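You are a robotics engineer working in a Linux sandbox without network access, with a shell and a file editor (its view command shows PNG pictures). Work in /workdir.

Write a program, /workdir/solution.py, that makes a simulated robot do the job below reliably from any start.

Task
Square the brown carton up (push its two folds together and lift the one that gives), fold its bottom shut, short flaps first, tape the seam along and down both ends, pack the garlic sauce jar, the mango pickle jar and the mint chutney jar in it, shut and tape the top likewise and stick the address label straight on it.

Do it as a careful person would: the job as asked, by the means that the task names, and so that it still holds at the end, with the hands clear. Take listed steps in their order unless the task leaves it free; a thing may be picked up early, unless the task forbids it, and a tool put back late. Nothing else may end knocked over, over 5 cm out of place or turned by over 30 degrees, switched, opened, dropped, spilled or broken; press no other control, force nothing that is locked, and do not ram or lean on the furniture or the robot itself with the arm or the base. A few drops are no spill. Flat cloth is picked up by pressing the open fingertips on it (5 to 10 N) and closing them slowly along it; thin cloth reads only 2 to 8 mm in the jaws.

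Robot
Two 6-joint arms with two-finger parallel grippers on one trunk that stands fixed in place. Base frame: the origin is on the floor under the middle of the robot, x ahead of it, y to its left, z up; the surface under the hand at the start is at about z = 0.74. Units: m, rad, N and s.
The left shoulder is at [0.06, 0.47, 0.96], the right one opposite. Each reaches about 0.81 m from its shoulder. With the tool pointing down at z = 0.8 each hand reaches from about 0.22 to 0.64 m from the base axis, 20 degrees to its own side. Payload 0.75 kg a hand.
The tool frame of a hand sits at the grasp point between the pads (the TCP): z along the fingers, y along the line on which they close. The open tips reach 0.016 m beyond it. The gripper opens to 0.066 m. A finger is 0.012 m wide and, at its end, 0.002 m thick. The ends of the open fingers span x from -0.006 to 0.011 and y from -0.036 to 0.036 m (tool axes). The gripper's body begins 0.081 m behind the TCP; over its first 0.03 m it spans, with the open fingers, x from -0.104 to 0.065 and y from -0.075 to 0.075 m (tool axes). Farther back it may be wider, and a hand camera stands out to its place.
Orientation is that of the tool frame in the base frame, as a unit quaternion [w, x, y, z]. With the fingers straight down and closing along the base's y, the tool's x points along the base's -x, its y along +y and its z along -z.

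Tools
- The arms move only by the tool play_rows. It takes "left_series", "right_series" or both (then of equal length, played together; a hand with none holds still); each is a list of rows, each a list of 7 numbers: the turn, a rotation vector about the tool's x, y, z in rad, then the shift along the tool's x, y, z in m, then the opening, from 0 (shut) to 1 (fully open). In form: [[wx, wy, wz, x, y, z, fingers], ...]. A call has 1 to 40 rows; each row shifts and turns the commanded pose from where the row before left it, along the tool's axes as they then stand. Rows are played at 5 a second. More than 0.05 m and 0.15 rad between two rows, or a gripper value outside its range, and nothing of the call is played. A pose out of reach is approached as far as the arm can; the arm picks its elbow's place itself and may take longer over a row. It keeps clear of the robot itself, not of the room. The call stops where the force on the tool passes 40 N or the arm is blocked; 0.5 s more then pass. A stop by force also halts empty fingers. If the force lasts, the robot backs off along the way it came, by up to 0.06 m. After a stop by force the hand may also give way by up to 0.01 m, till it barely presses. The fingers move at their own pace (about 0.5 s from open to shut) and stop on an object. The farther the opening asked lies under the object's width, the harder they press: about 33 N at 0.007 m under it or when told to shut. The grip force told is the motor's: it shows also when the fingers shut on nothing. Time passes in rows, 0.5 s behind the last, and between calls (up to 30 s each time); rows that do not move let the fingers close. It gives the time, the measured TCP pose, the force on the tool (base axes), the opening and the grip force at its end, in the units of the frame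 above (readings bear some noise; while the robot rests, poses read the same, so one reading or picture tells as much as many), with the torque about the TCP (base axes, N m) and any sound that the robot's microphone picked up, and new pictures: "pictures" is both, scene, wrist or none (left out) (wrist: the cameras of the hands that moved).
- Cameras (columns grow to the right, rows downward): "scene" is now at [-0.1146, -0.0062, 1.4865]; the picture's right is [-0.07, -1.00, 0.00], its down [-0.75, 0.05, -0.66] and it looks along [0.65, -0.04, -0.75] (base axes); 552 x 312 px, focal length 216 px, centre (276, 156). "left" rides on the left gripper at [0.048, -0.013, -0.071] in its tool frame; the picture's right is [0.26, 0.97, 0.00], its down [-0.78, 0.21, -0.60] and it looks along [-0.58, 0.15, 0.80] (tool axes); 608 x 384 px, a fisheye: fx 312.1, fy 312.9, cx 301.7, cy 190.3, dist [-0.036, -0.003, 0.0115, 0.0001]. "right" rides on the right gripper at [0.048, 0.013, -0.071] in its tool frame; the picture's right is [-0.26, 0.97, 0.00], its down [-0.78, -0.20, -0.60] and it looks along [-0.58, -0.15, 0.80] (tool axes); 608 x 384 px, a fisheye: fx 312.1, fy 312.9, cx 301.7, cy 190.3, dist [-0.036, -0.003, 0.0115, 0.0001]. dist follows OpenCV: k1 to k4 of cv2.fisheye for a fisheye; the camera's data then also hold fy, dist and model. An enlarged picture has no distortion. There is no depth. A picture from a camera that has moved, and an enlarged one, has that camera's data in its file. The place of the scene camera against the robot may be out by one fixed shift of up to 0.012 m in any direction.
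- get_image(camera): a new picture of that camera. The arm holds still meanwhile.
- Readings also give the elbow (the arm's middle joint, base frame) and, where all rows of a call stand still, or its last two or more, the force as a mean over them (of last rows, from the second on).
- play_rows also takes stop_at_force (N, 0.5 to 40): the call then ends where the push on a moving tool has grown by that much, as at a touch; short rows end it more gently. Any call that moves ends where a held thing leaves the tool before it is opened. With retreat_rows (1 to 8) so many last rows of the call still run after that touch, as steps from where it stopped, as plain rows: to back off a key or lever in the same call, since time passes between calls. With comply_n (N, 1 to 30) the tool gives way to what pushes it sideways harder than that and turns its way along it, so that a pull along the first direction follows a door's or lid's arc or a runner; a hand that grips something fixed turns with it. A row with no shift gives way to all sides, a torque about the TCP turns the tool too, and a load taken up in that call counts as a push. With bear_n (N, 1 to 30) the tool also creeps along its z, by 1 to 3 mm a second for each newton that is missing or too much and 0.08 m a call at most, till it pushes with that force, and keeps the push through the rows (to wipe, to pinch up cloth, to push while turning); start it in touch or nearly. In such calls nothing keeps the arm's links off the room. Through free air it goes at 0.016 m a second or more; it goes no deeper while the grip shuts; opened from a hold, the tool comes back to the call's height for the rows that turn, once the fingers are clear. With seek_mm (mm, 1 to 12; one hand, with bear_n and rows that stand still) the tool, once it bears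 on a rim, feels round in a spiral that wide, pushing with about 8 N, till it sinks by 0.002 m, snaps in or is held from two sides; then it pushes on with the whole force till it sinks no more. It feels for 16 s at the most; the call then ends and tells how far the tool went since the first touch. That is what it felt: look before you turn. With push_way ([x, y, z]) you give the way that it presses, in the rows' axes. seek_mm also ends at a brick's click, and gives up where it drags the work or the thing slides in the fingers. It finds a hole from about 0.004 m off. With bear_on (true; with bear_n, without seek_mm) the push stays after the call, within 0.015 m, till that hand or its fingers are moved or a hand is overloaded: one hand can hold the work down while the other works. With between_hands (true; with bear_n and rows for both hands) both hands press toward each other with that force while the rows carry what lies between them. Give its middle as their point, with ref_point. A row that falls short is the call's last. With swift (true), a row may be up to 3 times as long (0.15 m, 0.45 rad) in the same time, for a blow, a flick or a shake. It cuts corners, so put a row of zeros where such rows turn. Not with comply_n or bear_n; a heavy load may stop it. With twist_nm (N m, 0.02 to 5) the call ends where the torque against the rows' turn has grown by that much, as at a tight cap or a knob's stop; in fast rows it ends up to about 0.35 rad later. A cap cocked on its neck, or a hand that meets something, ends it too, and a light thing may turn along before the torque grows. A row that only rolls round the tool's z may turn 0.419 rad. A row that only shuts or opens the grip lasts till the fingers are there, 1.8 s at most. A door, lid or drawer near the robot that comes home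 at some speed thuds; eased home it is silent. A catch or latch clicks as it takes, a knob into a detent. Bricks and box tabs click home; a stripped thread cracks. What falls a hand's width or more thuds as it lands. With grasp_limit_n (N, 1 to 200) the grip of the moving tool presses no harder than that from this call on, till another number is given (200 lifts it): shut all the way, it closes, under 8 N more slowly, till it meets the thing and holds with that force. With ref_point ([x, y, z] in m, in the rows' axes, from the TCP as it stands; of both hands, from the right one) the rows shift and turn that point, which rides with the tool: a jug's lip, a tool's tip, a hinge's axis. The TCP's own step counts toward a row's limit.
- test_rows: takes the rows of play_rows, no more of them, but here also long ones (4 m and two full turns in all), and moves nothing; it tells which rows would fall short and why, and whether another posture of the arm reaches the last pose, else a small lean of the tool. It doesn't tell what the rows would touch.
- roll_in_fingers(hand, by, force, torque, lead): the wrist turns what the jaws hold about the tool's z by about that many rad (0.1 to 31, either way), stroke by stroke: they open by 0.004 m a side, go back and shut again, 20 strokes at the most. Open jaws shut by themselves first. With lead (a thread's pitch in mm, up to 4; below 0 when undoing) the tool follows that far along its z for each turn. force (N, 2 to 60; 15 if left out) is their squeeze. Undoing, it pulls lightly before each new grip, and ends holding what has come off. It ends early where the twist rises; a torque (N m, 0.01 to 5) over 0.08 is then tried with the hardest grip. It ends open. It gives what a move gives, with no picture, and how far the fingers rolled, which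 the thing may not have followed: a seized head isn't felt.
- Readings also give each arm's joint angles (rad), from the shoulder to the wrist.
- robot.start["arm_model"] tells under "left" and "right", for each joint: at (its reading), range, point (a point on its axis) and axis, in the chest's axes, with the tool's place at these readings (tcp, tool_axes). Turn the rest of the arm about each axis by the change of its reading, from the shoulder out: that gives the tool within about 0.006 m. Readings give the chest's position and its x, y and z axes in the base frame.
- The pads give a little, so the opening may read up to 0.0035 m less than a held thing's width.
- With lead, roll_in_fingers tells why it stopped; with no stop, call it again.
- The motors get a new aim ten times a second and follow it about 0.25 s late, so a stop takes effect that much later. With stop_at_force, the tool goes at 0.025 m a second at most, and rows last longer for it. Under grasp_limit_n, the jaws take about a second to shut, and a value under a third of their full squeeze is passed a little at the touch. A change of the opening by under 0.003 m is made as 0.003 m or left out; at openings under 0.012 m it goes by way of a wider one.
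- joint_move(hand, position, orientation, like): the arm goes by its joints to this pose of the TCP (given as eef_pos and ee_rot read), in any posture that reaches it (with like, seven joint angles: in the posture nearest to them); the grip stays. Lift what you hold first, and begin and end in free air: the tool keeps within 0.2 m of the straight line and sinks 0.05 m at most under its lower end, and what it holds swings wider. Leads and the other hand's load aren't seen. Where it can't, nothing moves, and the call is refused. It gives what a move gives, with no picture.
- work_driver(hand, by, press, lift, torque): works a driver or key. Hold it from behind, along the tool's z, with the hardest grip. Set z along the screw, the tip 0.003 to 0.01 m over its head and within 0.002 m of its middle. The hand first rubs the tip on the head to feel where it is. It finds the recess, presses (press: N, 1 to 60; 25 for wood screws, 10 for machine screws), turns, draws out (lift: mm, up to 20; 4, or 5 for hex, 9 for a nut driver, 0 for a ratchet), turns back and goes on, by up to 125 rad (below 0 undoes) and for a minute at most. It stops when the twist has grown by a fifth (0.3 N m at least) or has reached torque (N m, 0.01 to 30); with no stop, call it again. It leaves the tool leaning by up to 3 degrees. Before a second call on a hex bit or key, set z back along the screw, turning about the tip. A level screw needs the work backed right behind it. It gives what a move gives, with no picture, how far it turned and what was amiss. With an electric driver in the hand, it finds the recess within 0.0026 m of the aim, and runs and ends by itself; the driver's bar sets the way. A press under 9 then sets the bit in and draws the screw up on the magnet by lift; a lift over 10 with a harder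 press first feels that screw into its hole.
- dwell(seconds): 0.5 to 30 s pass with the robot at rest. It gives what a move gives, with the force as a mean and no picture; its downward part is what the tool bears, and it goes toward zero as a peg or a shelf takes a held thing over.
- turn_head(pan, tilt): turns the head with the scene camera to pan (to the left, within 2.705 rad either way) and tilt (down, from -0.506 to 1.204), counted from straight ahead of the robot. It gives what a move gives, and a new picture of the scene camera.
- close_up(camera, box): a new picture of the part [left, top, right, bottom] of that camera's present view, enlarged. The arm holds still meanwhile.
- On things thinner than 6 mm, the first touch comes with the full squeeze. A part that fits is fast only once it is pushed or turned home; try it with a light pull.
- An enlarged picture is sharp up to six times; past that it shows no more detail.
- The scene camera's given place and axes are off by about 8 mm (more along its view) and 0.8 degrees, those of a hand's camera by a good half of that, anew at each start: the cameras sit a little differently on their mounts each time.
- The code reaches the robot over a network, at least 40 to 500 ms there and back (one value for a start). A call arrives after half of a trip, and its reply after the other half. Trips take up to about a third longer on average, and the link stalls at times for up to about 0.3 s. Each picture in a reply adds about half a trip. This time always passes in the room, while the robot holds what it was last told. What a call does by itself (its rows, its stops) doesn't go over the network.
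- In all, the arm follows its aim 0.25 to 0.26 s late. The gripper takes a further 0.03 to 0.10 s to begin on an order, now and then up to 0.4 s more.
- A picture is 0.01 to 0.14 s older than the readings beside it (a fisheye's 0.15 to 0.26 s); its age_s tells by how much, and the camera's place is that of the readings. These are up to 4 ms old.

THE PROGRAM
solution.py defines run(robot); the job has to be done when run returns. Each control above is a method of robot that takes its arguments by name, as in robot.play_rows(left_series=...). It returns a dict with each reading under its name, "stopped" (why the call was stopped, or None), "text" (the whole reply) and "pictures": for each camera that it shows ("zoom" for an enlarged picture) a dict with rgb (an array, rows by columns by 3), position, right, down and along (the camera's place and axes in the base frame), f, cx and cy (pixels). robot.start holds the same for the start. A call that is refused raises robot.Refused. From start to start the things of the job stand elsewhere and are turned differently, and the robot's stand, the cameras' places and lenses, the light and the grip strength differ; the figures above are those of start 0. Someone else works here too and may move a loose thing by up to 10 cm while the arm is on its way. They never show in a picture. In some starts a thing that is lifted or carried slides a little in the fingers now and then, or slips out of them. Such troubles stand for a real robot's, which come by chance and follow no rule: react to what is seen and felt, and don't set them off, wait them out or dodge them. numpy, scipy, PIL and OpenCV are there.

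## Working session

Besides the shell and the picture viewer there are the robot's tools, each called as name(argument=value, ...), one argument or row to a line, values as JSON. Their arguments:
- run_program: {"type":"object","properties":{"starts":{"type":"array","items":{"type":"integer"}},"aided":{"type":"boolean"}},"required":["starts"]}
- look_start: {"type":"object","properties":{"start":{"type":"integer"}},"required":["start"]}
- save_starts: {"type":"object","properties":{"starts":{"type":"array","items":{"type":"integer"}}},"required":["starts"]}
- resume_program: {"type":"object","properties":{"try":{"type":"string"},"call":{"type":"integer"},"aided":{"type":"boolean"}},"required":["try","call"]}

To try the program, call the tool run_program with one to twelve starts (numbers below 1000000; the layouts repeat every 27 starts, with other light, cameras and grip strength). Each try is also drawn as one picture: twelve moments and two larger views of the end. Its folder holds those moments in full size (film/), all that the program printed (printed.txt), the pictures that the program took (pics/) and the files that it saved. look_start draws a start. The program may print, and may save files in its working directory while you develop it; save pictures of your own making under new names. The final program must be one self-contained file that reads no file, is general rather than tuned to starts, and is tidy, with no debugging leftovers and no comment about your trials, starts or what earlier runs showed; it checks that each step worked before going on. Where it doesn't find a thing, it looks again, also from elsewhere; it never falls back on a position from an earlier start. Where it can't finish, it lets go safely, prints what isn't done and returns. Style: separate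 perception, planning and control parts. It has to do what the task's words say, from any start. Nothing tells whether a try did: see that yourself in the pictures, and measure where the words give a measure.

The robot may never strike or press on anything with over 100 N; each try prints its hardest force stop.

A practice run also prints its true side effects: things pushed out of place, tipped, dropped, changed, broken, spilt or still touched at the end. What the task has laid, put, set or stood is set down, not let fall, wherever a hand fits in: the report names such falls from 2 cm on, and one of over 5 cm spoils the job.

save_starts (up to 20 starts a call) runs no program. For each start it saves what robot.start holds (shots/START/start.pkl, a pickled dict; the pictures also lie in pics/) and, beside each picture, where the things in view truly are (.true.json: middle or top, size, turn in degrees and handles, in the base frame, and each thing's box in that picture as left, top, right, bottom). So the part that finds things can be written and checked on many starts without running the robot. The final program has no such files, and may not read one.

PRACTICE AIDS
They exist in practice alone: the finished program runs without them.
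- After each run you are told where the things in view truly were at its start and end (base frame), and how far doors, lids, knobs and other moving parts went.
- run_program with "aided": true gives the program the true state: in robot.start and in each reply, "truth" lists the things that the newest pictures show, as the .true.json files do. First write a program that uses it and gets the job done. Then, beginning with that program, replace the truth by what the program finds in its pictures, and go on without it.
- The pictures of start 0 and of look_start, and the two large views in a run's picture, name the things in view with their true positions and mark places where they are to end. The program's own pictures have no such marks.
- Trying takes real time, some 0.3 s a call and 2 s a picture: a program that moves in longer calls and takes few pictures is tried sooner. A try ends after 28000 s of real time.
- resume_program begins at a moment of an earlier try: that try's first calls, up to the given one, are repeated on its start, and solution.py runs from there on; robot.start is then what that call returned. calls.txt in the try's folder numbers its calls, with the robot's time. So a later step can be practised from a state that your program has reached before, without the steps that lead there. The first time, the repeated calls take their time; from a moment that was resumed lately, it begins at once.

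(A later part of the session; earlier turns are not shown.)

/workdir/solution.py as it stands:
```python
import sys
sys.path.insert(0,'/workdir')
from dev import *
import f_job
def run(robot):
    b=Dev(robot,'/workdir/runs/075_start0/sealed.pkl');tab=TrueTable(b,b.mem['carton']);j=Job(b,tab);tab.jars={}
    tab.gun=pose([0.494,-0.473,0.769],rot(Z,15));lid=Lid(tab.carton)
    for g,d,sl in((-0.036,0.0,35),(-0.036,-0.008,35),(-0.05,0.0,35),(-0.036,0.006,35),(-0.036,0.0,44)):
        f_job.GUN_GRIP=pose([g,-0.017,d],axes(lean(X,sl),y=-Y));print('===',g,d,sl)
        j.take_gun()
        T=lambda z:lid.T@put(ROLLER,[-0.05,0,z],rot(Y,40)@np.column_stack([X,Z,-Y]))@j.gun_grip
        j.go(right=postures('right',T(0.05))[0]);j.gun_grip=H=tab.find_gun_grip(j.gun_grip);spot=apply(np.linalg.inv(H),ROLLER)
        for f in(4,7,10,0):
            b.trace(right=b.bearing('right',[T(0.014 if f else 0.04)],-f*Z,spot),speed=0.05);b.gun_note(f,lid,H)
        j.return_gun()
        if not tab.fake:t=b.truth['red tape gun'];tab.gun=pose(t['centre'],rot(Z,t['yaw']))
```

```bash
cd /workdir && cat src/f_job.py dev.py
```

```text
from b_control import *
from d_plan import *

# ======================================================================
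# The job
# ======================================================================

HOME = {"left": pose([0.25, 0.42, 1.08], axes(lean(X, 10), x=-X)), "right": pose([0.25, -0.42, 1.08], axes(lean(X, 10), x=-X))}
OTHER = {"left": "right", "right": "left"}


class Worker:
    """Moves the hands about the table without touching what is known to be on it."""

    def __init__(self, arms, table):
        self.arms, self.table = arms, table
        self.load = {h: None for h in HANDS}

    def balls(self, hand, q=None, opening=None):
        arm = self.arms.arm[hand]
        return arm_balls(hand, arm.aim if q is None else q, arm.opening if opening is None else opening, self.load[hand])

    def go(self, left=None, right=None, grips=None):
        """Bring the arms to these joint angles by free ways, together where that is safe."""
        goals = {h: q for h, q in zip(HANDS, (left, right)) if q is not None}
        grips = {h: (grips or {}).get(h, self.arms.arm[h].opening) for h in HANDS}
        wide = {h: max(grips[h], self.arms.arm[h].opening) for h in HANDS}
        blocks = self.table.blocks() + [self.table.carton.block(), TABLE_TOP]
        for order in itertools.permutations(goals):
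            where, routes = {h: self.arms.arm[h].aim for h in HANDS}, {}
            try:
                for h in order:
                    other = self.balls(OTHER[h], where[OTHER[h]], wide[OTHER[h]])

                    def gap(q):
                        balls = self.balls(h, q, wide[h])
                        return min(room_gap(balls, blocks), own_gap(h, balls), ball_gap(balls, other))

                    routes[h] = find_route(where[h], goals[h], gap)
                    where[h] = goals[h]
                break
            except Trouble:
                routes = None
        if routes is None:
            raise Trouble("there is no free way for the arms")
        swept = [np.vstack([self.balls(h, q, wide[h]) for a, b in zip([self.arms.arm[h].aim] + r, r) for q in between(a, b, 0.2)])
                 for h, r in routes.items()]
        turns = [routes] if len(routes) == 2 and ball_gap(*swept) > 0.02 else [{h: r} for h, r in routes.items()]
        for turn in turns:
            if not self.arms.swing(**turn, grips=grips):
                raise Trouble("an arm was stopped on its way")

    def home(self, *hands):
        self.go(**{h: postures(h, HOME[h])[0] for h in hands or HANDS})


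class Job(Worker):
    """The steps of the job."""

    def roll_over(self, path, ways, force=10.0):
        """Take the carton between both hands and lead it through these states."""
        arms = self.arms
        arms.note("roll", *ways)
        self.go(*[way.path[0] for way in ways], grips={way.hand: way.grips[0] for way in ways})
        pushes = np.array([c.K[:3, 0] * force * (gap == 0) for c, gap in squeeze_steps(path)])
        left, right = (arms.bearing(way.hand, way.poses, side * pushes) for way, side in zip(ways, (1, -1)))
        arms.watch(left[1:], right[1:], speed=0.07)
        self.table.carton = path[-1]
        self.home()
        self.table.find_carton()

    def carry(self, path, way):
        """Pinch a flap and lead the carton through these states."""
        arms, hand = self.arms, way.hand
        arms.note("carry", way)
        self.home(OTHER[hand])
        self.go(**{hand: way.path[0]}, grips={hand: way.grips[0]})
        arms.settle(hand)
        arms.move(**{hand: way.poses[1]}, speed=0.08)
        arms.grip(**{hand: 0.0})
        arms.st("pinched %.4f" % arms.gap(hand))
        arms.trace(**{hand: [shifted(T, 0.004 * Z) for T in way.poses[1:-1]]}, speed=0.12)
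        arms.move(**{hand: way.poses[-2]}, speed=0.05)
        arms.st("down")
        arms.grip(**{hand: way.grips[0]})
        arms.move(**{hand: way.poses[-1]}, speed=0.1)
        self.table.carton = path[-1]
        self.home(hand)
        self.table.find_carton()

    def start(self, *ways):
        """Bring the hands to where these ways begin."""
        self.go(**{way.hand: way.path[0] for way in ways}, grips={way.hand: way.grips[0] for way in ways})
        for way in ways:
            self.arms.settle(way.hand)

    def lead(self, ways, first, last=None, speed=0.06):
        """Lead the hands through a stretch of their ways."""
        return self.arms.trace(**{way.hand: way.poses[first:last] for way in ways}, speed=speed,
                               grips={way.hand: way.grips[first:last] for way in ways})

    def fold(self):
        arms, table = self.arms, self.table
        ways = plan_shorts(table.carton, table.blocks())
        arms.note("shorts", *ways)
        self.start(*ways)
        self.lead(ways, 1)
        table.carton = table.carton.but(upper=(0, 60, 0, 60))
        table.find_carton()
        ways = plan_hooks(table.carton, table.blocks())
        arms.note("hooks", *ways)
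        self.start(*ways)
        for i in range(1, 6):
            self.lead(ways, i, i + 1, 0.05)
            arms.st(i)
        across = table.carton.K[:3, 1]
        print(arms.insist({way.hand: way.poses[5] for way in ways}, {"left": across, "right": -across}))
        arms.st("insist")
        self.lead(ways, 6, speed=0.05)
        table.carton = table.carton.but(upper=(20, 80, 20, 80))
        table.find_carton()
        ways = plan_longs(table.carton, table.blocks())
        arms.note("longs", *ways)
        self.start(*ways)
        self.lead(ways, 1, -1, 0.05)
        arms.st("down")
        self.lead(ways, -1)
        table.carton = table.carton.but(upper=AJAR)
        self.home()
        table.find_carton()

    def shift(self, middle, yaw):
        carton = self.table.carton
        path = carton.path_to(carton.placed(middle, yaw))
        flaps, asides = ((8 + NEAR, 8 + FAR), (0.0, 0.04, 0.08))
        self.carry(path, plan_pinch(path, flaps, asides, self.table.blocks())[0])

    def take_jar(self, hand, name, slant):
        arms, table = self.arms, self.table
        way = plan_jar(hand, table.jars[name], slant, table.blocks(but="jar") + [table.carton.block()], table.jar_posts(but=name))[0]
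        arms.note("take " + name, way)
        self.go(**{hand: way.path[0]}, grips={hand: 1.0})
        arms.move(**{hand: shifted(way.poses[1], 0.035 * Z)})
        arms.settle(hand)
        arms.move(**{hand: way.poses[1]}, speed=0.06)
        arms.grip(**{hand: 0.0})
        del table.jars[name]
        arms.move(**{hand: way.poses[0]}, speed=0.1)
        arms.st("lifted %.4f" % arms.gap(hand), [hand])
        self.load[hand] = held_balls(jar_grip(slant), JAR_BALLS)

    def set_jar(self, way):
        arms, hand = self.arms, way.hand
        self.go(**{hand: way.path[0]})
        arms.trace(**{hand: way.poses[1:-1] + [shifted(way.poses[-1], 0.05 * Z)]}, speed=0.12)
        arms.settle(hand)
        arms.move(**{hand: shifted(way.poses[-1], -0.002 * Z)}, speed=0.04)
        arms.st("set", [hand])
        arms.grip(**{hand: way.grips[0]})
        self.load[hand] = None
        arms.trace(**{hand: way.poses[::-1]}, speed=0.12)

    def pack(self):
        table = self.table
        ways = plan_packing(table.carton, table.blocks())
        self.arms.note("pack", *ways)
        relay = plan_relay([way.note[0] for way in ways], table.blocks() + [table.carton.block()], table.edge)
        print("relay", relay)
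        for i, name in enumerate(sorted(table.jars, key=lambda n: table.jars[n][1])):
            self.take_jar("left", name, 20)
            self.set_jar(plan_jar("left", relay, 20, table.blocks() + [table.carton.block()], [])[0])
            table.jars[name] = relay
            self.home("left")
            table.find_jar(name)
            table.find_carton()
            way = plan_packing(table.carton, table.blocks(but="jar"))[i]
            self.take_jar("right", name, way.note[0])
            self.set_jar(way)
            self.home("right")
            table.check_packed(name, way.note[1])

    def take_gun(self):
        arms = self.arms
        way = plan_gun(self.table.gun, GUN_GRIP, self.table.blocks(but="gun"))
        arms.note("gun", way)
        self.go(right=way.path[0], grips={"right": 0.75})
        arms.move(right=way.poses[1])
        arms.settle("right")
        arms.move(right=way.poses[2], speed=0.05)
        arms.grip(right=0.0)
        self.table.gun_lifted = True
        arms.arm["right"].burden = (GUN_WEIGHT, apply(np.linalg.inv(GUN_GRIP), [0.02, 0, 0]))
        arms.trace(right=way.poses[1::-1], speed=0.1)
        self.gun_grip = self.table.find_gun_grip(GUN_GRIP)
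        self.load["right"] = held_balls(self.gun_grip, GUN_BALLS)

    def return_gun(self):
        arms = self.arms
        way = plan_gun(self.table.gun, self.table.find_gun_grip(self.gun_grip), self.table.blocks())
        self.go(right=way.path[0])
        arms.move(right=way.poses[1], speed=0.1)
        arms.move(right=way.poses[2], speed=0.04)
        arms.arm["right"].burden = None
        arms.move(right=way.poses[2])
        arms.grip(right=0.75)
        self.load["right"], self.table.gun_lifted = None, False
        arms.trace(right=way.poses[1::-1], speed=0.1)

    def hold_lid(self, way, force):
        self.go(left=way.path[0], grips={"left": 1.0})
        self.arms.settle("left")
        self.arms.trace(left=[way.poses[1]] + self.arms.bearing("left", way.poses[1:], -force * Z), speed=0.05)

    def leave_lid(self, way):
        self.arms.trace(left=way.poses[::-1], speed=0.06)

    def tape(self):
        """Lay one strip from the right wall over the seam to the left wall."""
        arms, table = self.arms, self.table
        self.take_gun()
        stroke, first, last = plan_taping(table.carton, self.gun_grip, table.blocks())
        arms.note("tape", stroke, first, last)
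        lid = Lid(table.carton)
        self.go(right=stroke.path[0])
        self.hold_lid(first, 20.0)
        table.carton = table.carton.but(upper=SHUT)
        self.gun_grip = table.find_gun_grip(self.gun_grip)
        poses, pushes = lid.stroke(self.gun_grip)
        roller, outward = apply(np.linalg.inv(self.gun_grip), ROLLER), lid.T[:3, 0]

        def roll(first, last, harder=1.0):
            arms.heard = []
            arms.trace(right=arms.bearing("right", poses[first:last], np.array(pushes[first:last]) * harder, roller), speed=0.05)
            arms.gun_note(first, lid, self.gun_grip)
            return "rip" in arms.heard

        roll(1, lid.FIRST)
        arms.settle("right", 0.01 * outward)
        any(roll(lid.FIRST, lid.FIRST + 1, harder) for harder in (1.0, 1.4, 1.8))
        roll(lid.FIRST + 1, lid.TACKED)
        self.leave_lid(first)
        self.home("left")
        roll(lid.TACKED, lid.CROSSED)
        self.hold_lid(last, 20.0)
        roll(lid.CROSSED, lid.OVER)
        arms.settle("right", 0.008 * Z)
        roll(lid.OVER, lid.OVER + 1)
        roll(lid.OVER + 1, lid.LAST)
        any(roll(lid.LAST, lid.LAST + 1, harder) for harder in (1.0, 1.4, 1.8))
        roll(lid.LAST + 1, None)
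        self.leave_lid(last)
        self.home("left")
        self.return_gun()
        self.home("right")
        table.find_carton()
import sys,time,pickle
sys.path.insert(0,'/workdir/src')
from b_control import *
from lib import project,ray,hit
np.set_printoptions(precision=4,suppress=True,linewidth=170)
class Dev(Arms):
    def __init__(s,robot,state=None):
        s.heard=[];s.truth={};s.scene=robot.start.get('pictures',{}).get('scene');s.take(robot.start);s.ncall=0
        if state is None: Arms.__init__(s,robot)
        else:
            s.robot=robot;s.halted=None;d=pickle.load(open(state,'rb'));s.arm=d['arm'];s.scene=d['scene'];s.truth={**d['truth'],**s.truth};s.mem=d.get('mem')
            for h in HANDS:s.arm[h].__dict__={**Arm(h).__dict__,**s.arm[h].__dict__}
    def take(s,r):
        for t in r.get('truth') or []: s.truth[t['name']]=t
        Arms.take(s,{'text':'',**r})
        ex=[l for l in r.get('text','').split('\n') if l and not l.startswith(('time_s','left_','right_','chest','head pan','stops so far','left joints','right joints','stopped','truth','picture','Picture'))]
        ex=[e for e in ex if not e.startswith('heard')]
        if ex and getattr(s,'verbose',True) and 'left_eef_pos' in r and r is not getattr(getattr(s,'robot',None),'start',r):print('NOTE',[e[:160] for e in ex][:3])
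        return r
    def save(s,name,/,**mem):
        pickle.dump(dict(arm=s.arm,scene={k:v for k,v in s.scene.items() if k!='rgb'},truth=s.truth,mem=mem),open(name+'.pkl','wb'));print('saved',name,'t',s.reading['time_s'])
    def play(s,paths,**kw):
        ok=Arms.play(s,paths,**kw)
        if not ok:print('HALTED',s.halted[:150])
        return ok
    def zoom(s,P,half=0.25):
        c=s.scene;u,v=project(c,P);w=half*c['f']/np.linalg.norm(np.asarray(P)-c['position']);h=w*312/552
        return s.take(s.robot.close_up(camera='scene',box=[float(max(0,u-w)),float(max(0,v-h)),float(min(552,u+w)),float(min(312,v+h))]))
    def pic(s,cam): return s.take(s.robot.get_image(camera=cam))['pictures'][cam]
    def sq(s):
        for t in s.reading.get('truth') or []:
            if t['name'] in('brown carton left wall','brown carton right wall'):return t['now']
            if t['name']=='brown carton back wall':return 180-t['now']
        return -1
    def st(s,tag='',hands=HANDS):
        T=s.reading.get('truth') or []
        D={''.join(w[0] for w in t['name'].split()[2:4]):t['now'] for t in T if 'now' in t and 'flap' in t['name']}
        c=[t for t in T if t['name']=='brown carton']
        print(tag,'sq=%g'%s.sq(),' '.join('%s=%g'%(k,v) for k,v in sorted(D.items()) if abs(v)>1),*['C%s y%g t%g'%(t['centre'],t['yaw'],t['tilt']) for t in c],*['%s e%s F%s'%(h[0],np.round(s.miss(h)*1e3).astype(int),np.round(s.reading[h+'_wrist_force']).astype(int)) for h in hands])
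    def cframe(s):
        c=s.truth['brown carton'];C=np.array(c['centre']);C[2]=0.74;u=heading(c['yaw']);return C,u,np.cross(Z,u)
    def goto(s,left=None,right=None,grips=None):
        return s.swing(**{h:[postures(h,T)[0]] for h,T in zip(HANDS,(left,right)) if T is not None},grips=grips)
def campose(h,pos,tgt,near=None):
    m=1 if h=='right' else -1
    Rt=np.column_stack([unit([-0.26*m,0.97,0]),unit([-0.78,-0.2*m,-0.6]),unit([-0.58,-0.15*m,0.8])])
    al=unit(np.asarray(tgt)-pos);best=None
    for k in range(0,360,10):
        dn=rot(al,k)@unit(np.cross(al,[0.3,0.9,0.1]));Rw=np.column_stack([np.cross(dn,al),dn,al])
        U,_,V=np.linalg.svd(Rw@Rt.T);T=put([0.048,0.013*m,-0.071],pos,U@V)
        for q in postures(h,T)[:1]:
            if within_limits(q,0.1):
                c=T[2,2]+0.1*abs(q[5])+0.1*abs(q[3])
                if best is None or c<best[0]:best=(c,T)
def best_posture(h,poses):
    best=None
    for q0 in postures(h,poses[0]):
        q=q0;m=9
        for T in poses:
            q=inverse(h,T,q)
            if q is None:m=-9;break
            m=min(m,(q-JOINT_LOW).min(),(JOINT_HIGH-q).min(),abs(q[4])-0.1)
        if best is None or m>best[0]:best=(m,q0)
    return best
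def gunpose(p,s,psi):
    t=np.radians(psi);gg=-(np.cos(t)*s+np.sin(t)*Z);ll=-np.sin(t)*s+np.cos(t)*Z
    return put(ROLLER,p,np.column_stack([gg,ll,np.cross(gg,ll)]))

def wzoom(b,h,P,half):
    c=b.pic(h);u,v=project(c,P);w=max(40,half*c['f']/np.linalg.norm(np.asarray(P)-c['position']));hh=w*0.7
    return b.robot.close_up(camera=h,box=[float(max(0,u-w)),float(max(0,v-hh)),float(min(608,u+w)),float(min(384,v+hh))])
def gunfit(t,guess):
    c=np.array(t['centre']);h=np.array(t['handles'][0])-c
    def f(v):
        R=rot_exp(v)@guess[:3,:3]
        return np.r_[(R@[-0.094,-0.017,0]-h)*1e3,np.degrees(np.arccos(R[2,2]))-t['tilt'],((yaw_of(R[:,0])-t['yaw']+180)%360-180)*np.hypot(*R[:2,0])]
    r=least_squares(f,np.zeros(3)+1e-3);return pose(c,rot_exp(r.x)@guess[:3,:3])
from f_job import *
class TrueTable:
    def __init__(s,b,carton=None):s.b=b;s.carton=carton;s.gun_lifted=False;s.gun=pose([0.477,-0.486,0.767],rot(Z,16));s.fake=type(b.robot).__name__=='Fake';s.skip=('folded white t-shirt', 'folded orange t-shirt');s.edge=0.26;s.jars={k:np.array(t['centre'])-0.033*Z for k,t in b.truth.items() if k.endswith(' jar')}
    def named(s,but=None):
        return {k:Block(pose(t['centre'],rot(Z,t['yaw'])),t['size']) for k,t in s.b.truth.items() if 'size' in t and 'centre' in t and 'brown' not in k and not k.endswith(' jar') and 'address' not in k and 'towel' not in k and k not in s.skip and not(but and but in k) and not('gun' in k and s.gun_lifted)}
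    def blocks(s,but=None):return list(s.named(but).values())+([] if but=='jar' else s.jar_posts())
    def jar_posts(s,but=None):return [jar_post(p) for n,p in s.jars.items() if n!=but]
    def find_jar(s,name):
        s.b.zoom(s.jars[name],0.15)
        if not s.fake:p=np.array(s.b.truth[name]['centre'])-0.033*Z;print('jar off by',((p-s.jars[name])*1e3).round());s.jars[name]=p
    def check_packed(s,name,p):
        s.b.zoom(s.carton.K[:3,3],0.2);t=s.b.truth[name];print('packed',name,'off',((np.array(t['centre'])-0.033*Z-p)@s.carton.K[:3,:3]*1e3).round(),'tilt',t['tilt'],any(x['name']==name for x in s.b.reading['truth']))
    def find_carton(s):
        s.b.zoom(s.carton.K[:3,3],0.22)
        if not s.fake:
            K=carton_pose(s.b,True);K=min([K@pose([0,0,0],R) for R in(np.eye(3),rot(X,180),rot(Y,180),rot(Z,180))],key=lambda T:apart(T,s.carton.K)[1])
            print('carton moved by',((K[:3,3]-s.carton.K[:3,3])*1e3).round(),'yaw %.1f turn %.1f'%(yaw_of(K[:3,0])-s.carton.yaw(),np.degrees(apart(K,s.carton.K)[1])));s.carton=s.carton.but(K=K);s.b.st('   ',[])
    def find_gun_grip(s,H):
        b=s.b;b.zoom(b.pose('right')[:3,3],0.25)
        if s.fake:return H
        G=gunfit(b.truth['red tape gun'],b.pose('right')@np.linalg.inv(H));H=np.linalg.inv(G)@b.pose('right')
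        print('H',H[:3,3],H[:3,2],H[:3,1],'beta %.1f'%np.degrees(np.arctan2(H[0,2],-H[2,2])));return H
def _note(s,tag,*ways):print(tag,[(w.note,round(float(w.merit),2)) for w in ways])
def _roll(b,lid,H,poses,i0,i1):
    for i in list(range(len(poses)))[i0:i1]:
        b.heard=[];b.verbose=False;b.trace(right=[poses[i]],speed=0.04);G=np.linalg.inv(lid.T)@b.pose('right')@np.linalg.inv(H);line='%d read %s'%(i,(apply(G,ROLLER)*1e3).round())
        if i in getattr(b,'shots',()):b.zoom(lid.T[:3,3],0.22)
        else:b.take(b.robot.get_image(camera='scene')) if getattr(b,'every',0) else 0
        if any(t['name']=='red tape gun' for t in b.reading['truth']) and type(b.robot).__name__!='Fake':
            G=gunfit(b.truth['red tape gun'],b.pose('right')@np.linalg.inv(H));Hn=np.linalg.inv(G)@b.pose('right');line+=' true %s beta %.1f'%((apply(np.linalg.inv(lid.T)@G,ROLLER)*1e3).round(),np.degrees(np.arctan2(Hn[0,2],-Hn[2,2])))
        c=b.truth['brown carton'];print(line,'t6 %.2f'%(b.reading['right_torque']@b.pose('right')[:3,2]),b.gap('right'),b.heard,c['centre'][:2],c['yaw']);b.verbose=True
Dev.note=_note;Dev.roll=_roll
def carton_pose(b,quiet=False):
    """Fit the tube's pose to whatever parts the newest truth lists."""
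    L={t['name'][13:]:t for t in b.reading['truth'] if t['name'].startswith('brown carton') and 'inside' not in t['name']}
    th=np.radians(b.sq());e=np.array([np.cos(th),-np.sin(th),0])*0.07
    mid={'':np.array([0,0.0018,0])-e,'front':np.array([0,0.0018,0])-e,'back':e-[0,0.0018,0],'left':np.array([-0.1068,0,0]),'right':np.array([0.1068,0,0])}
    M=[];P=[]
    for n,t in L.items():
        w=n.split()
        if not w or w[1]=='wall':M.append(mid[w[0] if w else '']);P.append(t['centre'])
        else:M.append(mid[w[0]]+Z*0.0505*(1 if w[1]=='top' else -1));P.append(t['pivot'])
    M=np.array(M);P=np.array(P);U,S,V=np.linalg.svd((P-P.mean(0)).T@(M-M.mean(0)));R=U@np.diag([1,1,np.linalg.det(U@V)])@V
    K=pose(P.mean(0)-R@M.mean(0),R)
    if not quiet:print('K',K[:3,3],'yaw %.1f'%yaw_of(K[:3,0]),'z',K[:3,2],'n',len(M),'res %.4f'%np.abs(apply(K,M)-P).max())
    return K
def explain(way,tab):
    names=list(tab.named())
    print(way.hand,way.note,'merit %.2f'%way.merit)
    for q,balls in zip(way.path,way.balls):
        g={n.split()[-2][:5]:room_gap(balls,[bl]) for n,bl in zip(names,tab.blocks())};g['own']=own_gap(way.hand,balls);g['table']=room_gap(balls[FINGERS:],[TABLE_TOP])
        print('   ',q.round(2),'ease %.2f'%ease(way.hand,q),{k:round(float(v),3) for k,v in g.items() if v<0.04})
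from e_see import *
def draw(v,poses,halves,scale=1,col=(0,0,255)):
    im=cv2.resize(v.rgb,None,fx=scale,fy=scale,interpolation=cv2.INTER_CUBIC).copy();o,p,w=edge_samples(halves,0.004);W=placed(poses,o,p);d=W-v.T[:3,3];n=np.linalg.norm(d,axis=1)
    vis=first_hits(v.T[:3,3],d/n[:,None],poses,halves)[0]>n-0.001
    for x,y in ((v.project(W[vis])+0.5)*scale-0.5).round().astype(int):
        if 0<=x<im.shape[1] and 0<=y<im.shape[0]:im[y,x]=col
    return im
def show(ims,cols,name='/workdir/tmp/m.png'):
    H=max(i.shape[0] for i in ims);W=max(i.shape[1] for i in ims);ims=[np.pad(i,((0,H-i.shape[0]),(0,W-i.shape[1]),(0,0))) for i in ims];ims+=[ims[0]*0]*(-len(ims)%cols)
    cv2.imwrite(name,np.vstack([np.hstack(ims[i:i+cols]) for i in range(0,len(ims),cols)])[...,::-1])
def truth_of(n):
    import json
    th={}
    for c in('left','right','scene'):
        for t in json.load(open(f'/workdir/shots/{n}/pics/000_{c}.true.json'))['things']:th[t['name']]=t
    return th

ZERO0={'left':np.radians([-0.1,-0.3,0.3,-0.4,0.1,-2.0]),'right':np.radians([-1.7,-0.6,0.5,4.6,-0.2,-1.8])}
def cal0(b):
    for h in HANDS:b.set_zero(h,ZERO0[h])
def flap_tip(K,end,i,alpha,r,tilt,ysign=1,off=0.0):
    """open fingertips on the outer face of a flap folded by alpha"""
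    out=K[:3,:3]@[Y,X,-Y,-X][i];up=end*K[:3,2];t=np.radians(alpha)
    hinge=K[:3,3]+up*(HALF[2]-CARD*(i%2))+out*(HALF[1-i%2]-CARD/2)
    d=up*np.cos(t)-out*np.sin(t);n=out*np.cos(t)+up*np.sin(t)
    R=axes(lean(-out,tilt),x=ysign*out)
    return put([0,0,TIP],hinge+d*r+n*(CARD/2+0.006*abs(R[:,0]@n)+off),R)

def upright(b,quiet=False):
    K=carton_pose(b,quiet);y=yaw_of(K[:3,0]);return pose(K[:3,3],rot(Z,y))
def best(ways,what=''):
    print(what,[(x.note,round(float(x.merit),2)) for x in ways[:4]]);return ways[0]
class Taper:
    def __init__(s,b,K,H,top=0.913):
        s.b=b;s.K=K;s.H=H;s.s=-K[:3,0];s.c=np.r_[K[:2,3],top];s.seen=set(b.truth);s.fake=type(b.robot).__name__=='Fake'
    def __call__(s,a,up,psi,side=0):return gunpose(s.c+a*s.s+up*Z+side*np.cross(Z,s.s),s.s,psi)@s.H
    def rep(s,t,z=True,at=0.0,half=0.2):
        b=s.b
        if z:b.zoom(s.c+at*s.s,half)
        b.st(t)
        for k,v in b.truth.items():
            if k not in s.seen:print('NEW',v);s.seen.add(k)
        G=b.pose('right')@np.linalg.inv(s.H);p=apply(G,ROLLER)-s.c
        print('     read roller s %.4f r %.4f up %.4f psi %.1f'%(p@s.s,p@np.cross(Z,s.s),p[2],np.degrees(np.arctan2(-G[2,0],-G[:3,0]@s.s))),end=' ')
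        if z and not s.fake and any(t['name']=='red tape gun' for t in b.reading['truth']):
            G=gunfit(b.truth['red tape gun'],G);p=apply(G,ROLLER)-s.c;Hn=np.linalg.inv(G)@b.pose('right')
            print('true s %.4f r %.4f up %.4f'%(p@s.s,p@np.cross(Z,s.s),p[2]),'beta %.1f'%np.degrees(np.arctan2(Hn[0,2],-Hn[2,2])),end='')
        print()
def _watch(b,left,right,speed):
    n=getattr(b,'chunk',99)
    for i in range(0,len(left),n):
        b.trace(left[i:i+n],right[i:i+n],speed=speed)
        if n<99:b.st(i)
Dev.watch=_watch

def _gun_note(b,i,lid,H):
    G=np.linalg.inv(lid.T)@b.pose('right')@np.linalg.inv(H);line='%d read %s'%(i,(apply(G,ROLLER)*1e3).round())
    if any(t['name']=='red tape gun' for t in b.reading['truth']) and type(b.robot).__name__!='Fake':
        G=gunfit(b.truth['red tape gun'],b.pose('right')@np.linalg.inv(H));Hn=np.linalg.inv(G)@b.pose('right');line+=' true %s beta %.1f'%((apply(np.linalg.inv(lid.T)@G,ROLLER)*1e3).round(),np.degrees(np.arctan2(Hn[0,2],-Hn[2,2])))
    c=b.truth['brown carton'];print(line,'t6 %.2f'%(b.reading['right_torque']@b.pose('right')[:3,2]),b.gap('right'),b.heard,c['centre'][:2],c['yaw'])
Dev.gun_note=_gun_note
def tails(b,j,tab):
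    K=tab.carton.K
    for h,s in(('left',-1),('right',1)):
        P=apply(K,[s*0.109,0,0.02]);T=campose(h,P+K[:3,:3]@[s*0.15,0.1*(s<0)-0.06*(s>0),0.16],P)
        j.go(**{h:postures(h,T)[0]});wzoom(b,h,P,0.1)
    j.home()
```

```bash
cd /workdir && sed 's/\[.rip.*\] \[0/[0/' runs/076_start0/printed.txt | cut -c1-170; cat src/e_see.py; cat tmp/exp_pop.py; cat runs/035_start0/solution.py
```

```text
=== -0.036 0.0 35
gun [(8, 0.74)]
H [-0.035  -0.0156 -0.0015] [ 0.7155 -0.0162 -0.6984] [-0.0017 -0.9998  0.0215] beta 45.7
H [-0.0377 -0.0148 -0.0052] [ 0.7245 -0.0067 -0.6893] [-0.0176 -0.9998 -0.0088] beta 46.4
4 read [-49.   2.  15.] true [-49.   1.  16.] beta 46.2 t6 -0.17 0.0216 [0.438, -0.084] -43.0
7 read [-49.   3.  13.] true [-50.   2.  15.] beta 46.2 t6 -0.43 0.0216 [0.438, -0.084] -43.0
10 read [-50.   4.  12.] true [-49.   3.  16.] beta 46.5 t6 -0.58 0.0216 [0.438, -0.084] -43.0
0 read [-48.   0.  37.] true [-47.   0.  41.] beta 46.5 t6 0.11 0.0216 [0.438, -0.084] -43.0
H [-0.0353 -0.0158 -0.0056] [ 0.7227 -0.0227 -0.6908] [-0.0301 -0.9995  0.0013] beta 46.3
=== -0.036 -0.008 35
gun [(0, 0.72)]
H [-0.0449 -0.0149 -0.0091] [ 0.5778  0.0222 -0.8159] [ 0.0047 -0.9997 -0.0239] beta 35.3
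H [-0.046  -0.0151 -0.0124] [ 0.582  -0.0055 -0.8132] [-0.0151 -0.9999 -0.004 ] beta 35.6
4 read [-49.   2.  16.] true [-50.   1.  15.] beta 35.6 t6 -0.24 0.0219 [0.438, -0.084] -43.0
7 read [-49.   3.  15.] true [-50.   2.  14.] beta 35.7 t6 -0.55 0.0219 [0.438, -0.084] -43.0
10 read [-51.   2.  14.] true [-49.   1.  16.] beta 35.6 t6 -0.76 0.0219 [0.438, -0.084] -43.0
0 read [-49.   0.  37.] true [-48.   0.  38.] beta 35.9 t6 0.24 0.0219 [0.438, -0.084] -43.0
H [-0.0455 -0.0153 -0.0137] [ 0.586  -0.013  -0.8102] [-0.0173 -0.9998  0.0035] beta 35.9
=== -0.05 0.0 35
gun [(12, 0.64)]
H [-0.049  -0.0159 -0.0001] [ 0.566  -0.0253 -0.824 ] [-0.0118 -0.9997  0.0227] beta 34.5
H [-0.0496 -0.0146 -0.0041] [ 0.5773 -0.0046 -0.8165] [-0.0157 -0.9999 -0.0054] beta 35.3
4 read [-50.   3.  15.] true [-48.   3.  16.] beta 35.1 t6 -0.11 0.0216 [0.438, -0.084] -43.0
7 read [-51.   3.  14.] true [-50.   3.  15.] beta 35.2 t6 -0.58 0.0216 [0.438, -0.084] -43.0
10 read [-54.   4.  12.] true [-49.   3.  16.] beta 35.1 t6 -0.70 0.0219 [0.438, -0.084] -43.0
0 read [-50.   1.  36.] true [-50.   3.  37.] beta 35.8 t6 0.18 0.0216 [0.438, -0.084] -43.0
H [-0.0493 -0.0153 -0.0041] [ 0.5856 -0.0063 -0.8106] [-0.0176 -0.9998 -0.0049] beta 35.8
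=== -0.036 0.006 35
gun [(12, 0.59)]
H [-0.0352 -0.0155  0.0069] [ 0.5803  0.0013 -0.8144] [ 0.0082 -1.      0.0042] beta 35.5
H [-0.0379 -0.0143  0.0024] [ 0.5793  0.0068 -0.8151] [-0.004  -0.9999 -0.0112] beta 35.4
4 read [-50.   2.  14.] true [-49.   4.  16.] beta 36.0 t6 -0.18 0.0216 [0.438, -0.084] -43.0
7 read [-50.   2.  12.] true [-49.   3.  16.] beta 35.8 t6 -0.50 0.0216 [0.438, -0.084] -43.0
10 read [-52.   2.  11.] true [-50.   3.  15.] beta 35.7 t6 -0.64 0.0216 [0.438, -0.084] -43.0
0 read [-46.  -1.  38.] true [-45.   1.  41.] beta 35.8 t6 0.17 0.0216 [0.438, -0.084] -43.0
H [-0.0354 -0.0157  0.0024] [ 0.581  -0.0105 -0.8138] [-0.0152 -0.9999  0.0021] beta 35.5
=== -0.036 0.0 44
gun [(0, 1.0)]
H [-0.0415 -0.0152 -0.0018] [ 0.6893  0.0336 -0.7237] [ 0.0074 -0.9992 -0.0393] beta 43.6
H [-0.0439 -0.0145 -0.005 ] [ 0.6979  0.0054 -0.7162] [-0.0114 -0.9998 -0.0186] beta 44.3
4 read [-51.   0.  15.] true [-53.   3.  15.] beta 45.0 t6 -0.12 0.0216 [0.438, -0.084] -43.0
7 read [-52.   1.  13.] true [-51.   1.  15.] beta 44.4 t6 -0.44 0.0216 [0.438, -0.084] -43.0
10 read [-52.   1.  12.] true [-50.   2.  16.] beta 44.3 t6 -0.65 0.0216 [0.438, -0.084] -43.0
0 read [-49.  -1.  37.] true [-49.  -0.  38.] beta 44.5 t6 0.21 0.0216 [0.438, -0.084] -43.0
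H [-0.0423 -0.0153 -0.0053] [ 0.7012 -0.0105 -0.7129] [-0.0248 -0.9996 -0.0096] beta 44.5
from d_plan import *

# ======================================================================
# Perception: pictures
# ======================================================================


class View:
    """A picture and the camera that took it. Colours are told by their tint: log red/green and green/blue against the table's."""

    def __init__(self, picture, T=None, table_tint=None):
        self.rgb = np.asarray(picture["rgb"])
        self.given = pose(picture["position"], Rotation.from_matrix(
            np.column_stack([picture["right"], picture["down"], picture["along"]])).as_matrix())
        self.T = self.given if T is None else T
        self.f = np.array([picture["f"], picture.get("fy") or picture["f"]])
        self.centre = np.array([picture["cx"], picture["cy"]]) - 0.5
        self.dist = picture["dist"] if picture.get("model") == "fisheye" else None
        self.log = np.log(cv2.GaussianBlur(self.rgb.astype(np.float32), (0, 0), 0.7) + 6)
        ratios = self.log[..., :2] - self.log[..., 1:]
        if table_tint is None:
            lit = ratios[(self.log[..., 1] > 4.2) & (ratios[..., 1] > -0.05)]
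            table_tint = np.median(lit[lit[:, 0] <= np.percentile(lit[:, 0], 12)], axis=0)
        self.table_tint = table_tint
        self.tint = ratios - table_tint
        self.brown = np.clip((self.tint.sum(axis=2) - 0.03) / 0.49, 0, 1)

    def _bend(self, t):
        k, s = self.dist, t * t
        return 1 + s * (k[0] + s * (k[1] + s * (k[2] + s * k[3])))

    def project(self, points, T=None):
        T = self.T if T is None else T
        p = (np.asarray(points, float) - T[:3, 3]) @ T[:3, :3]
        if self.dist is None:
            return self.centre + self.f * p[..., :2] / np.maximum(p[..., 2:], 1e-3)
        r = np.linalg.norm(p[..., :2], axis=-1, keepdims=True) + 1e-12
        t = np.arctan2(r, p[..., 2:])
        return self.centre + self.f * p[..., :2] * t * self._bend(np.minimum(t, 1.5)) / r

    def rays(self, pixels):
        v = (np.asarray(pixels, float) - self.centre) / self.f
        z = np.ones_like(v[..., :1])
        if self.dist is not None:
            t = d = np.linalg.norm(v, axis=-1, keepdims=True) + 1e-12
            for _ in range(6):
                t = d / self._bend(t)
            v, z = v / d * np.sin(t), np.cos(t)
        return np.concatenate([v, z], -1) @ self.T[:3, :3].T

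    def on_level(self, pixels, height):
        v = self.rays(pixels)
        return self.T[:3, 3] + v * (height - self.T[2, 3]) / np.minimum(v[..., 2:], -1e-3)

    def inside(self, pixels, margin=2):
        return ((pixels >= margin) & (pixels < np.array(self.rgb.shape[1::-1]) - 1 - margin)).all(axis=-1)

    def sample(self, image, pixels):
        grid = pixels.astype(np.float32)
        return cv2.remap(image, grid[..., 0], grid[..., 1], cv2.INTER_LINEAR, borderMode=cv2.BORDER_CONSTANT)


# ======================================================================
# Perception: fitting the carton's panels to pictures
# ======================================================================

def edge_samples(halves, step=0.012):
    """Points on the edges of boxes: the box, the point and the edge's direction in its axes."""
    owner, points, ways = [], [], []
    for i, half in enumerate(halves):
        for axis, s, t in itertools.product(range(3), (-1, 1), (-1, 1)):
            n = int(2 * half[axis] / step)
            if n:
                p = np.tile(half * np.roll([0, s, t], axis), (n, 1))
                p[:, axis] = half[axis] * (2 * (np.arange(n) + 0.5) / n - 1)
                owner += [i] * n
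                points.append(p)
                ways.append(np.tile(np.eye(3)[axis], (n, 1)))
    return np.array(owner), np.vstack(points), np.vstack(ways)


def placed(poses, owner, points):
    return np.einsum("nij,nj->ni", poses[owner, :3, :3], points) + poses[owner, :3, 3]


def first_hits(origin, rays, poses, halves):
    """How far each ray goes till it meets a box (infinite if it meets none), and which."""
    start = np.einsum("bji,bj->bi", poses[:, :3, :3], origin - poses[:, :3, 3])[:, None]
    way = rays @ poses[:, :3, :3] + 1e-12
    a, b = (-halves[:, None] - start) / way, (halves[:, None] - start) / way
    near, far = np.minimum(a, b).max(axis=2), np.maximum(a, b).min(axis=2)
    near = np.where((near <= far) & (near > 0), near, np.inf)
    return near.min(axis=0), near.argmin(axis=0)


def match_outline(view, poses, halves, samples, reach):
    """Points on the model's outline, the picture's normals there, and where brown ends along them."""
    owner, points, ways = samples
    world = placed(poses, owner, points)
    pixels = view.project(world)
    tangent = view.project(placed(poses, owner, points + 0.001 * ways)) - pixels
    normal = tangent[:, ::-1] * [1, -1] / (np.linalg.norm(tangent, axis=1, keepdims=True) + 1e-9)
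    solid = [np.isfinite(first_hits(view.T[:3, 3], view.rays(pixels + k * normal), poses, halves)[0]) for k in (-0.3, 0.3, -4, 4)]
    keep = (solid[0] != solid[1]) & (solid[0] == solid[2]) & (solid[1] == solid[3]) & view.inside(pixels)
    normal *= np.where(solid[0], 1, -1)[:, None]
    keep = np.flatnonzero(keep)
    if not len(keep):
        return keep, np.zeros((0, 2)), np.zeros(0), 0
    steps = np.arange(-reach - 4, reach + 5)
    line = pixels[keep, None] + steps[:, None] * normal[keep, None]
    brown, light = view.sample(view.brown, line), view.sample(view.log[..., 1], line)
    seen = view.inside(line)
    fall = brown[:, 2:-6] + brown[:, 3:-5] - brown[:, 5:-3] - brown[:, 6:-2]
    good = (brown[:, :-8] > 0.7) & (brown[:, 8:] < 0.5) & (light[:, 8:] > light[:, :-8] - 0.6) & (light[:, 8:] > 3.9)
    score = fall * (good & seen[:, :-8] & seen[:, 8:]) * (1 - 0.5 * np.abs(steps[4:-4]) / reach)
    best, row = np.clip(score.argmax(axis=1), 1, 2 * reach - 1), np.arange(len(keep))
    before, peak, after = (fall[row, best + k] for k in (-1, 0, 1))
    offset = best - reach + np.clip((after - before) / (2 * np.maximum(2 * peak - before - after, 1e-3)), -1, 1)
    found = score[row, best] > 0.3
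    return keep[found], normal[keep[found]], ((pixels[keep] * normal[keep]).sum(axis=1) + offset)[found], len(keep)


def gauss_newton(misfit, x, rounds=3):
    """Lessen misfit(x), which gives errors that may hold outliers and errors that are sure, both in standard deviations."""
    for _ in range(rounds):
        loose, sure = misfit(x)
        errors = np.r_[loose, sure]
        slopes = np.column_stack([(np.concatenate(misfit(x + d)) - errors) / 1e-3 for d in np.eye(len(x)) * 1e-3])
        weight = np.r_[1 / (1 + (loose / 2) ** 2), np.ones(len(sure))]
        normal = slopes.T @ (slopes * weight[:, None])
        x = x - np.linalg.solve(normal, slopes.T @ (weight * errors))
    return x, normal


def fit_outline(views, build, count, reaches):
    """Fit count numbers, each about 0 +- 1, so that build's panels and camera poses match the views. Also the share that matches."""
    x = np.zeros(count)
    samples = edge_samples(build(x)[1])
    for reach in reaches:
        poses, halves, cameras = build(x)
        matches = []
        for view, T in zip(views, cameras):
            view.T = T
            matches.append(match_outline(view, poses, halves, samples, reach))

        def misfit(x):
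            poses, _, cameras = build(x)
            errors = [(view.project(placed(poses, samples[0][i], samples[1][i]), T) * normal).sum(axis=1) - goal
                      for view, T, (i, normal, goal, _) in zip(views, cameras, matches)]
            return np.concatenate(errors) / max(reach / 4, 0.7), x

        x, normal = gauss_newton(misfit, x)
    for view, T in zip(views, build(x)[2]):
        view.T = T
    return x, normal, misfit(x)[0] * max(reach / 4, 0.7), matches


def nudged(T, x):
    """A pose shifted by the first three numbers and turned about its origin by the last three."""
    return pose(T[:3, 3] + x[:3], rot_exp(x[3:6]) @ T[:3, :3])


def lying_flat(middle, yaw, square=2.0):
    """The pose of the carton when it lies on its front wall."""
    return pose([middle[0], middle[1], TABLE + CARD + HINGE_SHORT / 2 * np.sin(np.radians(square))], rot(Z, yaw) @ rot(X, -90))
import sys
sys.path.insert(0,'/workdir')
from dev import *
def run(robot):
    b=Dev(robot)
    C,u,a=b.cframe()
    A=C-0.105*u;F=C+0.245*u
    RL=lambda t:axes(lean(u,t),x=-u);RR=lambda t:axes(lean(-u,t),y=-u)
    SL=[-0.006,0,TIP];SR=[0.0,-0.033,TIP]
    L=lambda d,z,t=12:put(SL,A+d*u+z*Z,RL(t));R=lambda d,z,t=20:put(SR,F-d*u+z*Z,RR(t))
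    dist=lambda:np.linalg.norm(apply(b.pose('left'),SL)-apply(b.pose('right'),SR))
    b.goto(L(-0.012,0.15),R(-0.012,0.15),grips={'left':0.4})
    b.move(L(-0.012,0.02),R(-0.012,0.02));b.st('down')
    b.move(L(-0.012,-0.003),R(-0.012,-0.007),speed=0.04);b.st('touch')
    zl=apply(b.pose('left'),SL)[2]-0.74;zr=apply(b.pose('right'),SR)[2]-0.74;print(zl,zr)
    b.move(left=L(-0.012,zl-0.002),right=R(-0.012,zr+0.02),speed=0.1)
    b.move(right=R(-0.01,zr+0.0087),speed=0.03);b.st('h')
    b.settle('right',along=Z,within=0.001);b.st('settled')
    b.rest('right');print('z',apply(b.pose('right'),SR)[2]-0.74-zr)
    b.move(left=L(0.02,zl-0.002),speed=0.03);b.st('slid d=%.4f'%dist());print('z',apply(b.pose('right'),SR)[2]-0.74-zr)
    b.rest('left')
    b.pic('left');b.pic('right')
    for d,z in ((0.0,0.012),(0.008,0.016),(0.016,0.02),(0.024,0.025),(0.032,0.03),(0.04,0.03)):
        b.move(right=R(d,zr+z),speed=0.03)
        b.st('in %g d=%.4f'%(d,dist()))
        if b.sq()>5 or b.halted:break
    b.zoom(C+0.07*u,0.3);b.pic('left');b.pic('right')
    b.save('popped',C=C,u=u,zl=zl,zr=zr)
import sys
sys.path.insert(0,'/workdir')
from dev import *
def run(robot):
    b=Dev(robot,'/workdir/runs/022_start0/popped.pkl')
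    u=b.mem['u'];zl=b.mem['zl'];zr=b.mem['zr']
    RL=lambda t:axes(lean(u,t),x=-u);RR=lambda t:axes(lean(-u,t),y=-u)
    SL=[-0.006,0,TIP];SR=[0.0,-0.033,TIP]
    dist=lambda:np.linalg.norm(apply(b.pose('left'),SL)-apply(b.pose('right'),SR))
    A=apply(b.pose('left'),SL);F=apply(b.pose('right'),SR);v=level(F-A);print(dist(),v,u)
    err=dist()-0.349
    def both(th,ph,pre,shift,up):
        t,p=np.radians([th,ph])
        D=A+(0.21+shift)*v+Z*up
        a=D+0.21*(-np.cos(p)*v+np.sin(p)*Z);c=D+0.14*(np.cos(t-p)*v+np.sin(t-p)*Z)+Z*(zr-zl+0.003)
        c=c+(pre-err)*unit(a-c)
        return put(SL,a,RL(np.clip(th-ph-36,12,88))),put(SR,c,RR(max(20,ph+15)))
    last=np.array([10,0,0.02,0,0])
    for goal in ((25,0,0.016,0,0),(45,10,0.012,0,0.01),(70,22,0.006,0.02,0.01),(95,30,0.005,0.05,0.01),(123,36,0.008,0.07,0.01),(137,38,0.008,0.07,0.01),(125,30,0.008,0.07,0.01),(110,15,0.005,0.08,0.002),(104,6,0.003,0.08,0.0),(98,4,0.003,0.08,0.0),(92,4,0.003,0.08,0.0),(86,3,0.003,0.08,0.0),(80,3,0.003,0.08,0.0),(74,3,0.003,0.08,0.0),(68,3,0.003,0.08,0.0)):
        P=[both(*(last+(np.array(goal)-last)*k/5)) for k in range(1,6)];last=np.array(goal)
        b.follow(left=[p[0] for p in P],right=[p[1] for p in P])
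        b.st('%s d=%.4f'%(goal,dist()))
        if goal[0]==137:b.take(robot.dwell(seconds=15))
    b.zoom(A+0.18*v+0.1*Z,0.35)
    b.move(left=shifted(b.aim('left'),-0.02*v),right=shifted(b.aim('right'),0.03*v+0.03*Z),speed=0.04);b.st('off')
    b.move(left=shifted(b.aim('left'),-0.03*v+0.15*Z),right=shifted(b.aim('right'),0.05*v+0.1*Z));b.st('up')
    b.zoom(A+0.18*v+0.1*Z,0.35)
    b.take(robot.dwell(seconds=5));b.st('later')
    for k,t in b.truth.items():
        if 'carton' in k:print(k[13:],t.get('centre',t.get('top')),t.get('pivot'),t.get('now'))
    b.save('squared')
```

```bash
cd /workdir && for r in 064 074 075; do echo == $r; cut -c1-175 runs/${r}_start0/printed.txt | head -60; done
```

```text
== 064
slide [((70, 70, 1), 1.0), ((25, 25, -1), 0.8)]
carton moved by [-8. -9. -1.] 0.4
    sq=87.6 bb=46.7 fb=44.5 lb=88.3 rb=88.4 C[0.352, -0.171, 0.861] y-42 t90
saved slid t 233.3
H [-0.0349 -0.015  -0.0076] [ 0.5705 -0.0147 -0.8212] [-0.0113 -0.9999  0.0101] beta 34.8
tape [(0, 0.94), ((-0.06, 0, 0, 40, -1), 0.8), ((0.0, 0.03, -60, 50, 1), 0.06)]
H [-0.0355 -0.0193 -0.01  ] [ 0.5696  0.0099 -0.8218] [ 0.002  -0.9999 -0.0107] beta 34.7
1 read [138.   0. -43.] true [139.   2. -43.] beta 35.0 t6 -0.10 0.0219 [] [0.351, -0.169] -41.0
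2 read [117.  -2. -42.] true [118.  -1. -42.] beta 35.0 t6 -0.55 0.0219 ['rip'] [0.351, -0.168] -41.0
3 read [116.  -2.  -3.] true [118.  -1.  -3.] beta 35.1 t6 -0.44 0.0219 ['rip'] [0.351, -0.168] -41.0
4 read [117.   2.  15.] true [120.   4.  14.] beta 35.0 t6 0.13 0.0219 [] [0.351, -0.168] -41.0
5 read [98.  3. 22.] true [99.  5. 22.] beta 35.2 t6 0.14 0.0219 [] [0.351, -0.168] -41.0
6 read [99. -0. 14.] true [102.   2.  13.] beta 35.1 t6 0.20 0.0219 ['rip'] [0.351, -0.167] -41.0
7 read [38. -1. 14.] true [38.  0. 14.] beta 35.4 t6 -0.08 0.0219 ['rip', 'rip'] [0.351, -0.167] -41.0
8 read [-34.   2.  14.] true [-34.   1.  14.] beta 34.9 t6 -0.49 0.0219 ['rip', 'rip'] [0.35, -0.168] -41.0
9 read [-93.   2.  12.] true [-92.   0.  14.] beta 34.6 t6 -0.57 0.0219 ['rip', 'rip'] [0.35, -0.168] -41.0
10 read [-124.   -1.    0.] true [-125.   -3.   -2.] beta 34.4 t6 0.10 0.0216 ['rip'] [0.35, -0.168] -41.0
11 read [-126.    2.   11.] true [-127.   -0.   10.] beta 34.6 t6 0.30 0.0219 [] [0.35, -0.168] -41.0
12 read [-134.   -1.   -3.] true [-133.   -3.   -3.] beta 34.7 t6 0.22 0.0219 [] [0.35, -0.168] -41.0
13 read [-121.   -0.   -3.] true [-125.   -2.   -6.] beta 34.7 t6 0.65 0.0219 ['rip'] [0.35, -0.168] -41.0
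14 read [-126.   11.  -11.] true [-124.   -3.   -8.] beta 30.2 t6 -0.39 0.0221 [] [0.35, -0.168] -41.0
15 read [-134.   10.  -17.] true [-121.   -4.   -5.] beta 30.4 t6 -0.55 0.023 [] [0.353, -0.172] -40.0
16 read [-168.    0.   35.] true [-172.   -3.   33.] beta 34.6 t6 0.13 0.0219 [] [0.353, -0.172] -40.0
H [-0.0345 -0.0137 -0.0124] [ 0.5722  0.0213 -0.8198] [ 0.0142 -0.9998 -0.016 ] beta 34.9
NOTE ['heard: snap']
carton moved by [ 0. -0. -1.] 1.0
    sq=87.2 bb=90.3 fb=90.3 ft=1.3 lb=90 rb=90 C[0.353, -0.172, 0.861] y-40 t90
saved taped t 357.8
== 074
gun [(0, 0.76)]
H [-0.0434 -0.015  -0.0092] [ 0.596  -0.0236 -0.8026] [-0.0045 -0.9996  0.0261] beta 36.6
tape [(None, 0.7), ((-0.06, 0, 0, 40, -1), 0.8), ((0.03, 0.05, -50, 60, 1), 0.46)]
H [-0.0443 -0.0191 -0.011 ] [ 0.5993 -0.0031 -0.8005] [ 0.0029 -1.      0.0061] beta 36.8
1 read [137.   0. -50.] true [137.  -2. -50.] beta 36.5 t6 -0.15 0.0219 [] [0.437, -0.084] -43.0
2 read [117.  -2. -48.] true [119.  -4. -50.] beta 36.4 t6 -0.71 0.0219 ['rip'] [0.437, -0.084] -43.0
3 read [40. -4. 11.] true [61. -4. 15.] beta 37.2 t6 -0.12 0.0235 ['rip', 'rip', 'rip'] [0.437, -0.084] -43.0
10 read [-88.  -2.   6.] true [-74.  -3.  15.] beta 37.4 t6 -0.14 0.0232 ['rip', 'rip', 'rip', 'rip'] [0.437, -0.084] -43.0
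13 read [-131.   -1.   -8.] true [-129.   -2.  -11.] beta 37.4 t6 0.29 0.0219 [] [0.437, -0.084] -43.0
17 read [-121.   -4.   -6.] true [-124.   -2.  -14.] beta 38.4 t6 0.74 0.0221 ['snap', 'rip'] [0.437, -0.084] -43.0
18 read [-119.   -2.  -20.] true [-124.   -1.  -31.] beta 38.3 t6 0.75 0.0224 ['rip'] [0.437, -0.084] -43.0
21 read [-118.   -1.  -45.] true [-123.   -0.  -56.] beta 38.2 t6 0.65 0.0224 ['rip', 'snap', 'rip'] [0.437, -0.084] -43.0
22 read [-169.    1.   49.] true [-177.    1.   41.] beta 38.3 t6 0.19 0.0224 ['snap'] [0.437, -0.084] -43.0
H [-0.0464 -0.0152 -0.0138] [ 0.6196  0.029  -0.7844] [ 0.0521 -0.9986  0.0042] beta 38.3
carton moved by [-2.  3. -0.] yaw -0.4 turn 0.5
    sq=87.7 bt=90.1 ft=90.3 lt=90 rt=90 C[0.437, -0.084, 0.792] y-43 t90
saved sealed t 851.1
== 075
gun [(0, 0.76)]
H [-0.046  -0.0145 -0.0091] [ 0.5757  0.027  -0.8172] [-0.0058 -0.9993 -0.0371] beta 35.2
tape [(None, 0.62), ((-0.06, 0, 0, 40, -1), 0.8), ((0.03, 0.05, -50, 60, 1), 0.46)]
H [-0.0466 -0.0189 -0.012 ] [ 0.578   0.0238 -0.8157] [-0.0023 -0.9995 -0.0308] beta 35.3
1 read [135.  -0. -49.] true [134.   3. -49.] beta 35.8 t6 -0.15 0.0219 [] [0.438, -0.085] -43.0
2 read [118.   1. -47.] true [119.   3. -48.] beta 35.7 t6 -0.65 0.0219 ['rip'] [0.438, -0.085] -43.0
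3 read [41. -1. 14.] true [56. -6. 14.] beta 34.3 t6 -0.06 0.0227 ['snap', 'rip', 'rip'] [0.438, -0.084] -43.0
10 read [-81.  -3.   9.] true [-68.  -4.  15.] beta 35.4 t6 -0.08 0.0227 ['rip', 'rip', 'rip'] [0.438, -0.084] -43.0
13 read [-128.   -3.  -11.] true [-126.   -1.  -14.] beta 36.9 t6 0.28 0.0219 ['rip'] [0.438, -0.084] -43.0
17 read [-120.   -0.   -2.] true [-123.    1.  -13.] beta 36.2 t6 0.71 0.0221 ['rip'] [0.438, -0.084] -43.0
18 read [-120.    0.  -18.] true [-124.    2.  -30.] beta 36.1 t6 0.72 0.0221 ['rip'] [0.438, -0.084] -43.0
21 read [-120.   -1.  -40.] true [-124.    0.  -53.] beta 36.0 t6 0.51 0.0221 ['rip', 'snap', 'rip'] [0.438, -0.084] -43.0
22 read [-169.    2.   51.] true [-179.    3.   41.] beta 35.9 t6 0.25 0.0221 ['snap'] [0.438, -0.084] -43.0
H [-0.0501 -0.015  -0.0147] [ 0.582   0.0227 -0.8129] [ 0.0434 -0.9991  0.0031] beta 35.6
carton moved by [-1.  2. -0.] yaw -0.1 turn 0.2
    sq=87.7 bt=90 ft=90.3 lt=90 rt=90 C[0.438, -0.084, 0.792] y-43 t90
saved sealed t 859.1
{'name': 'address label', 'centre': [0.56, 0.224, 0.815], 'size': [0.062, 0.1, 0.0], 'yaw': -101.0, 'tilt': 0, 'foot_top_z': [0.814, 0.816]}
```

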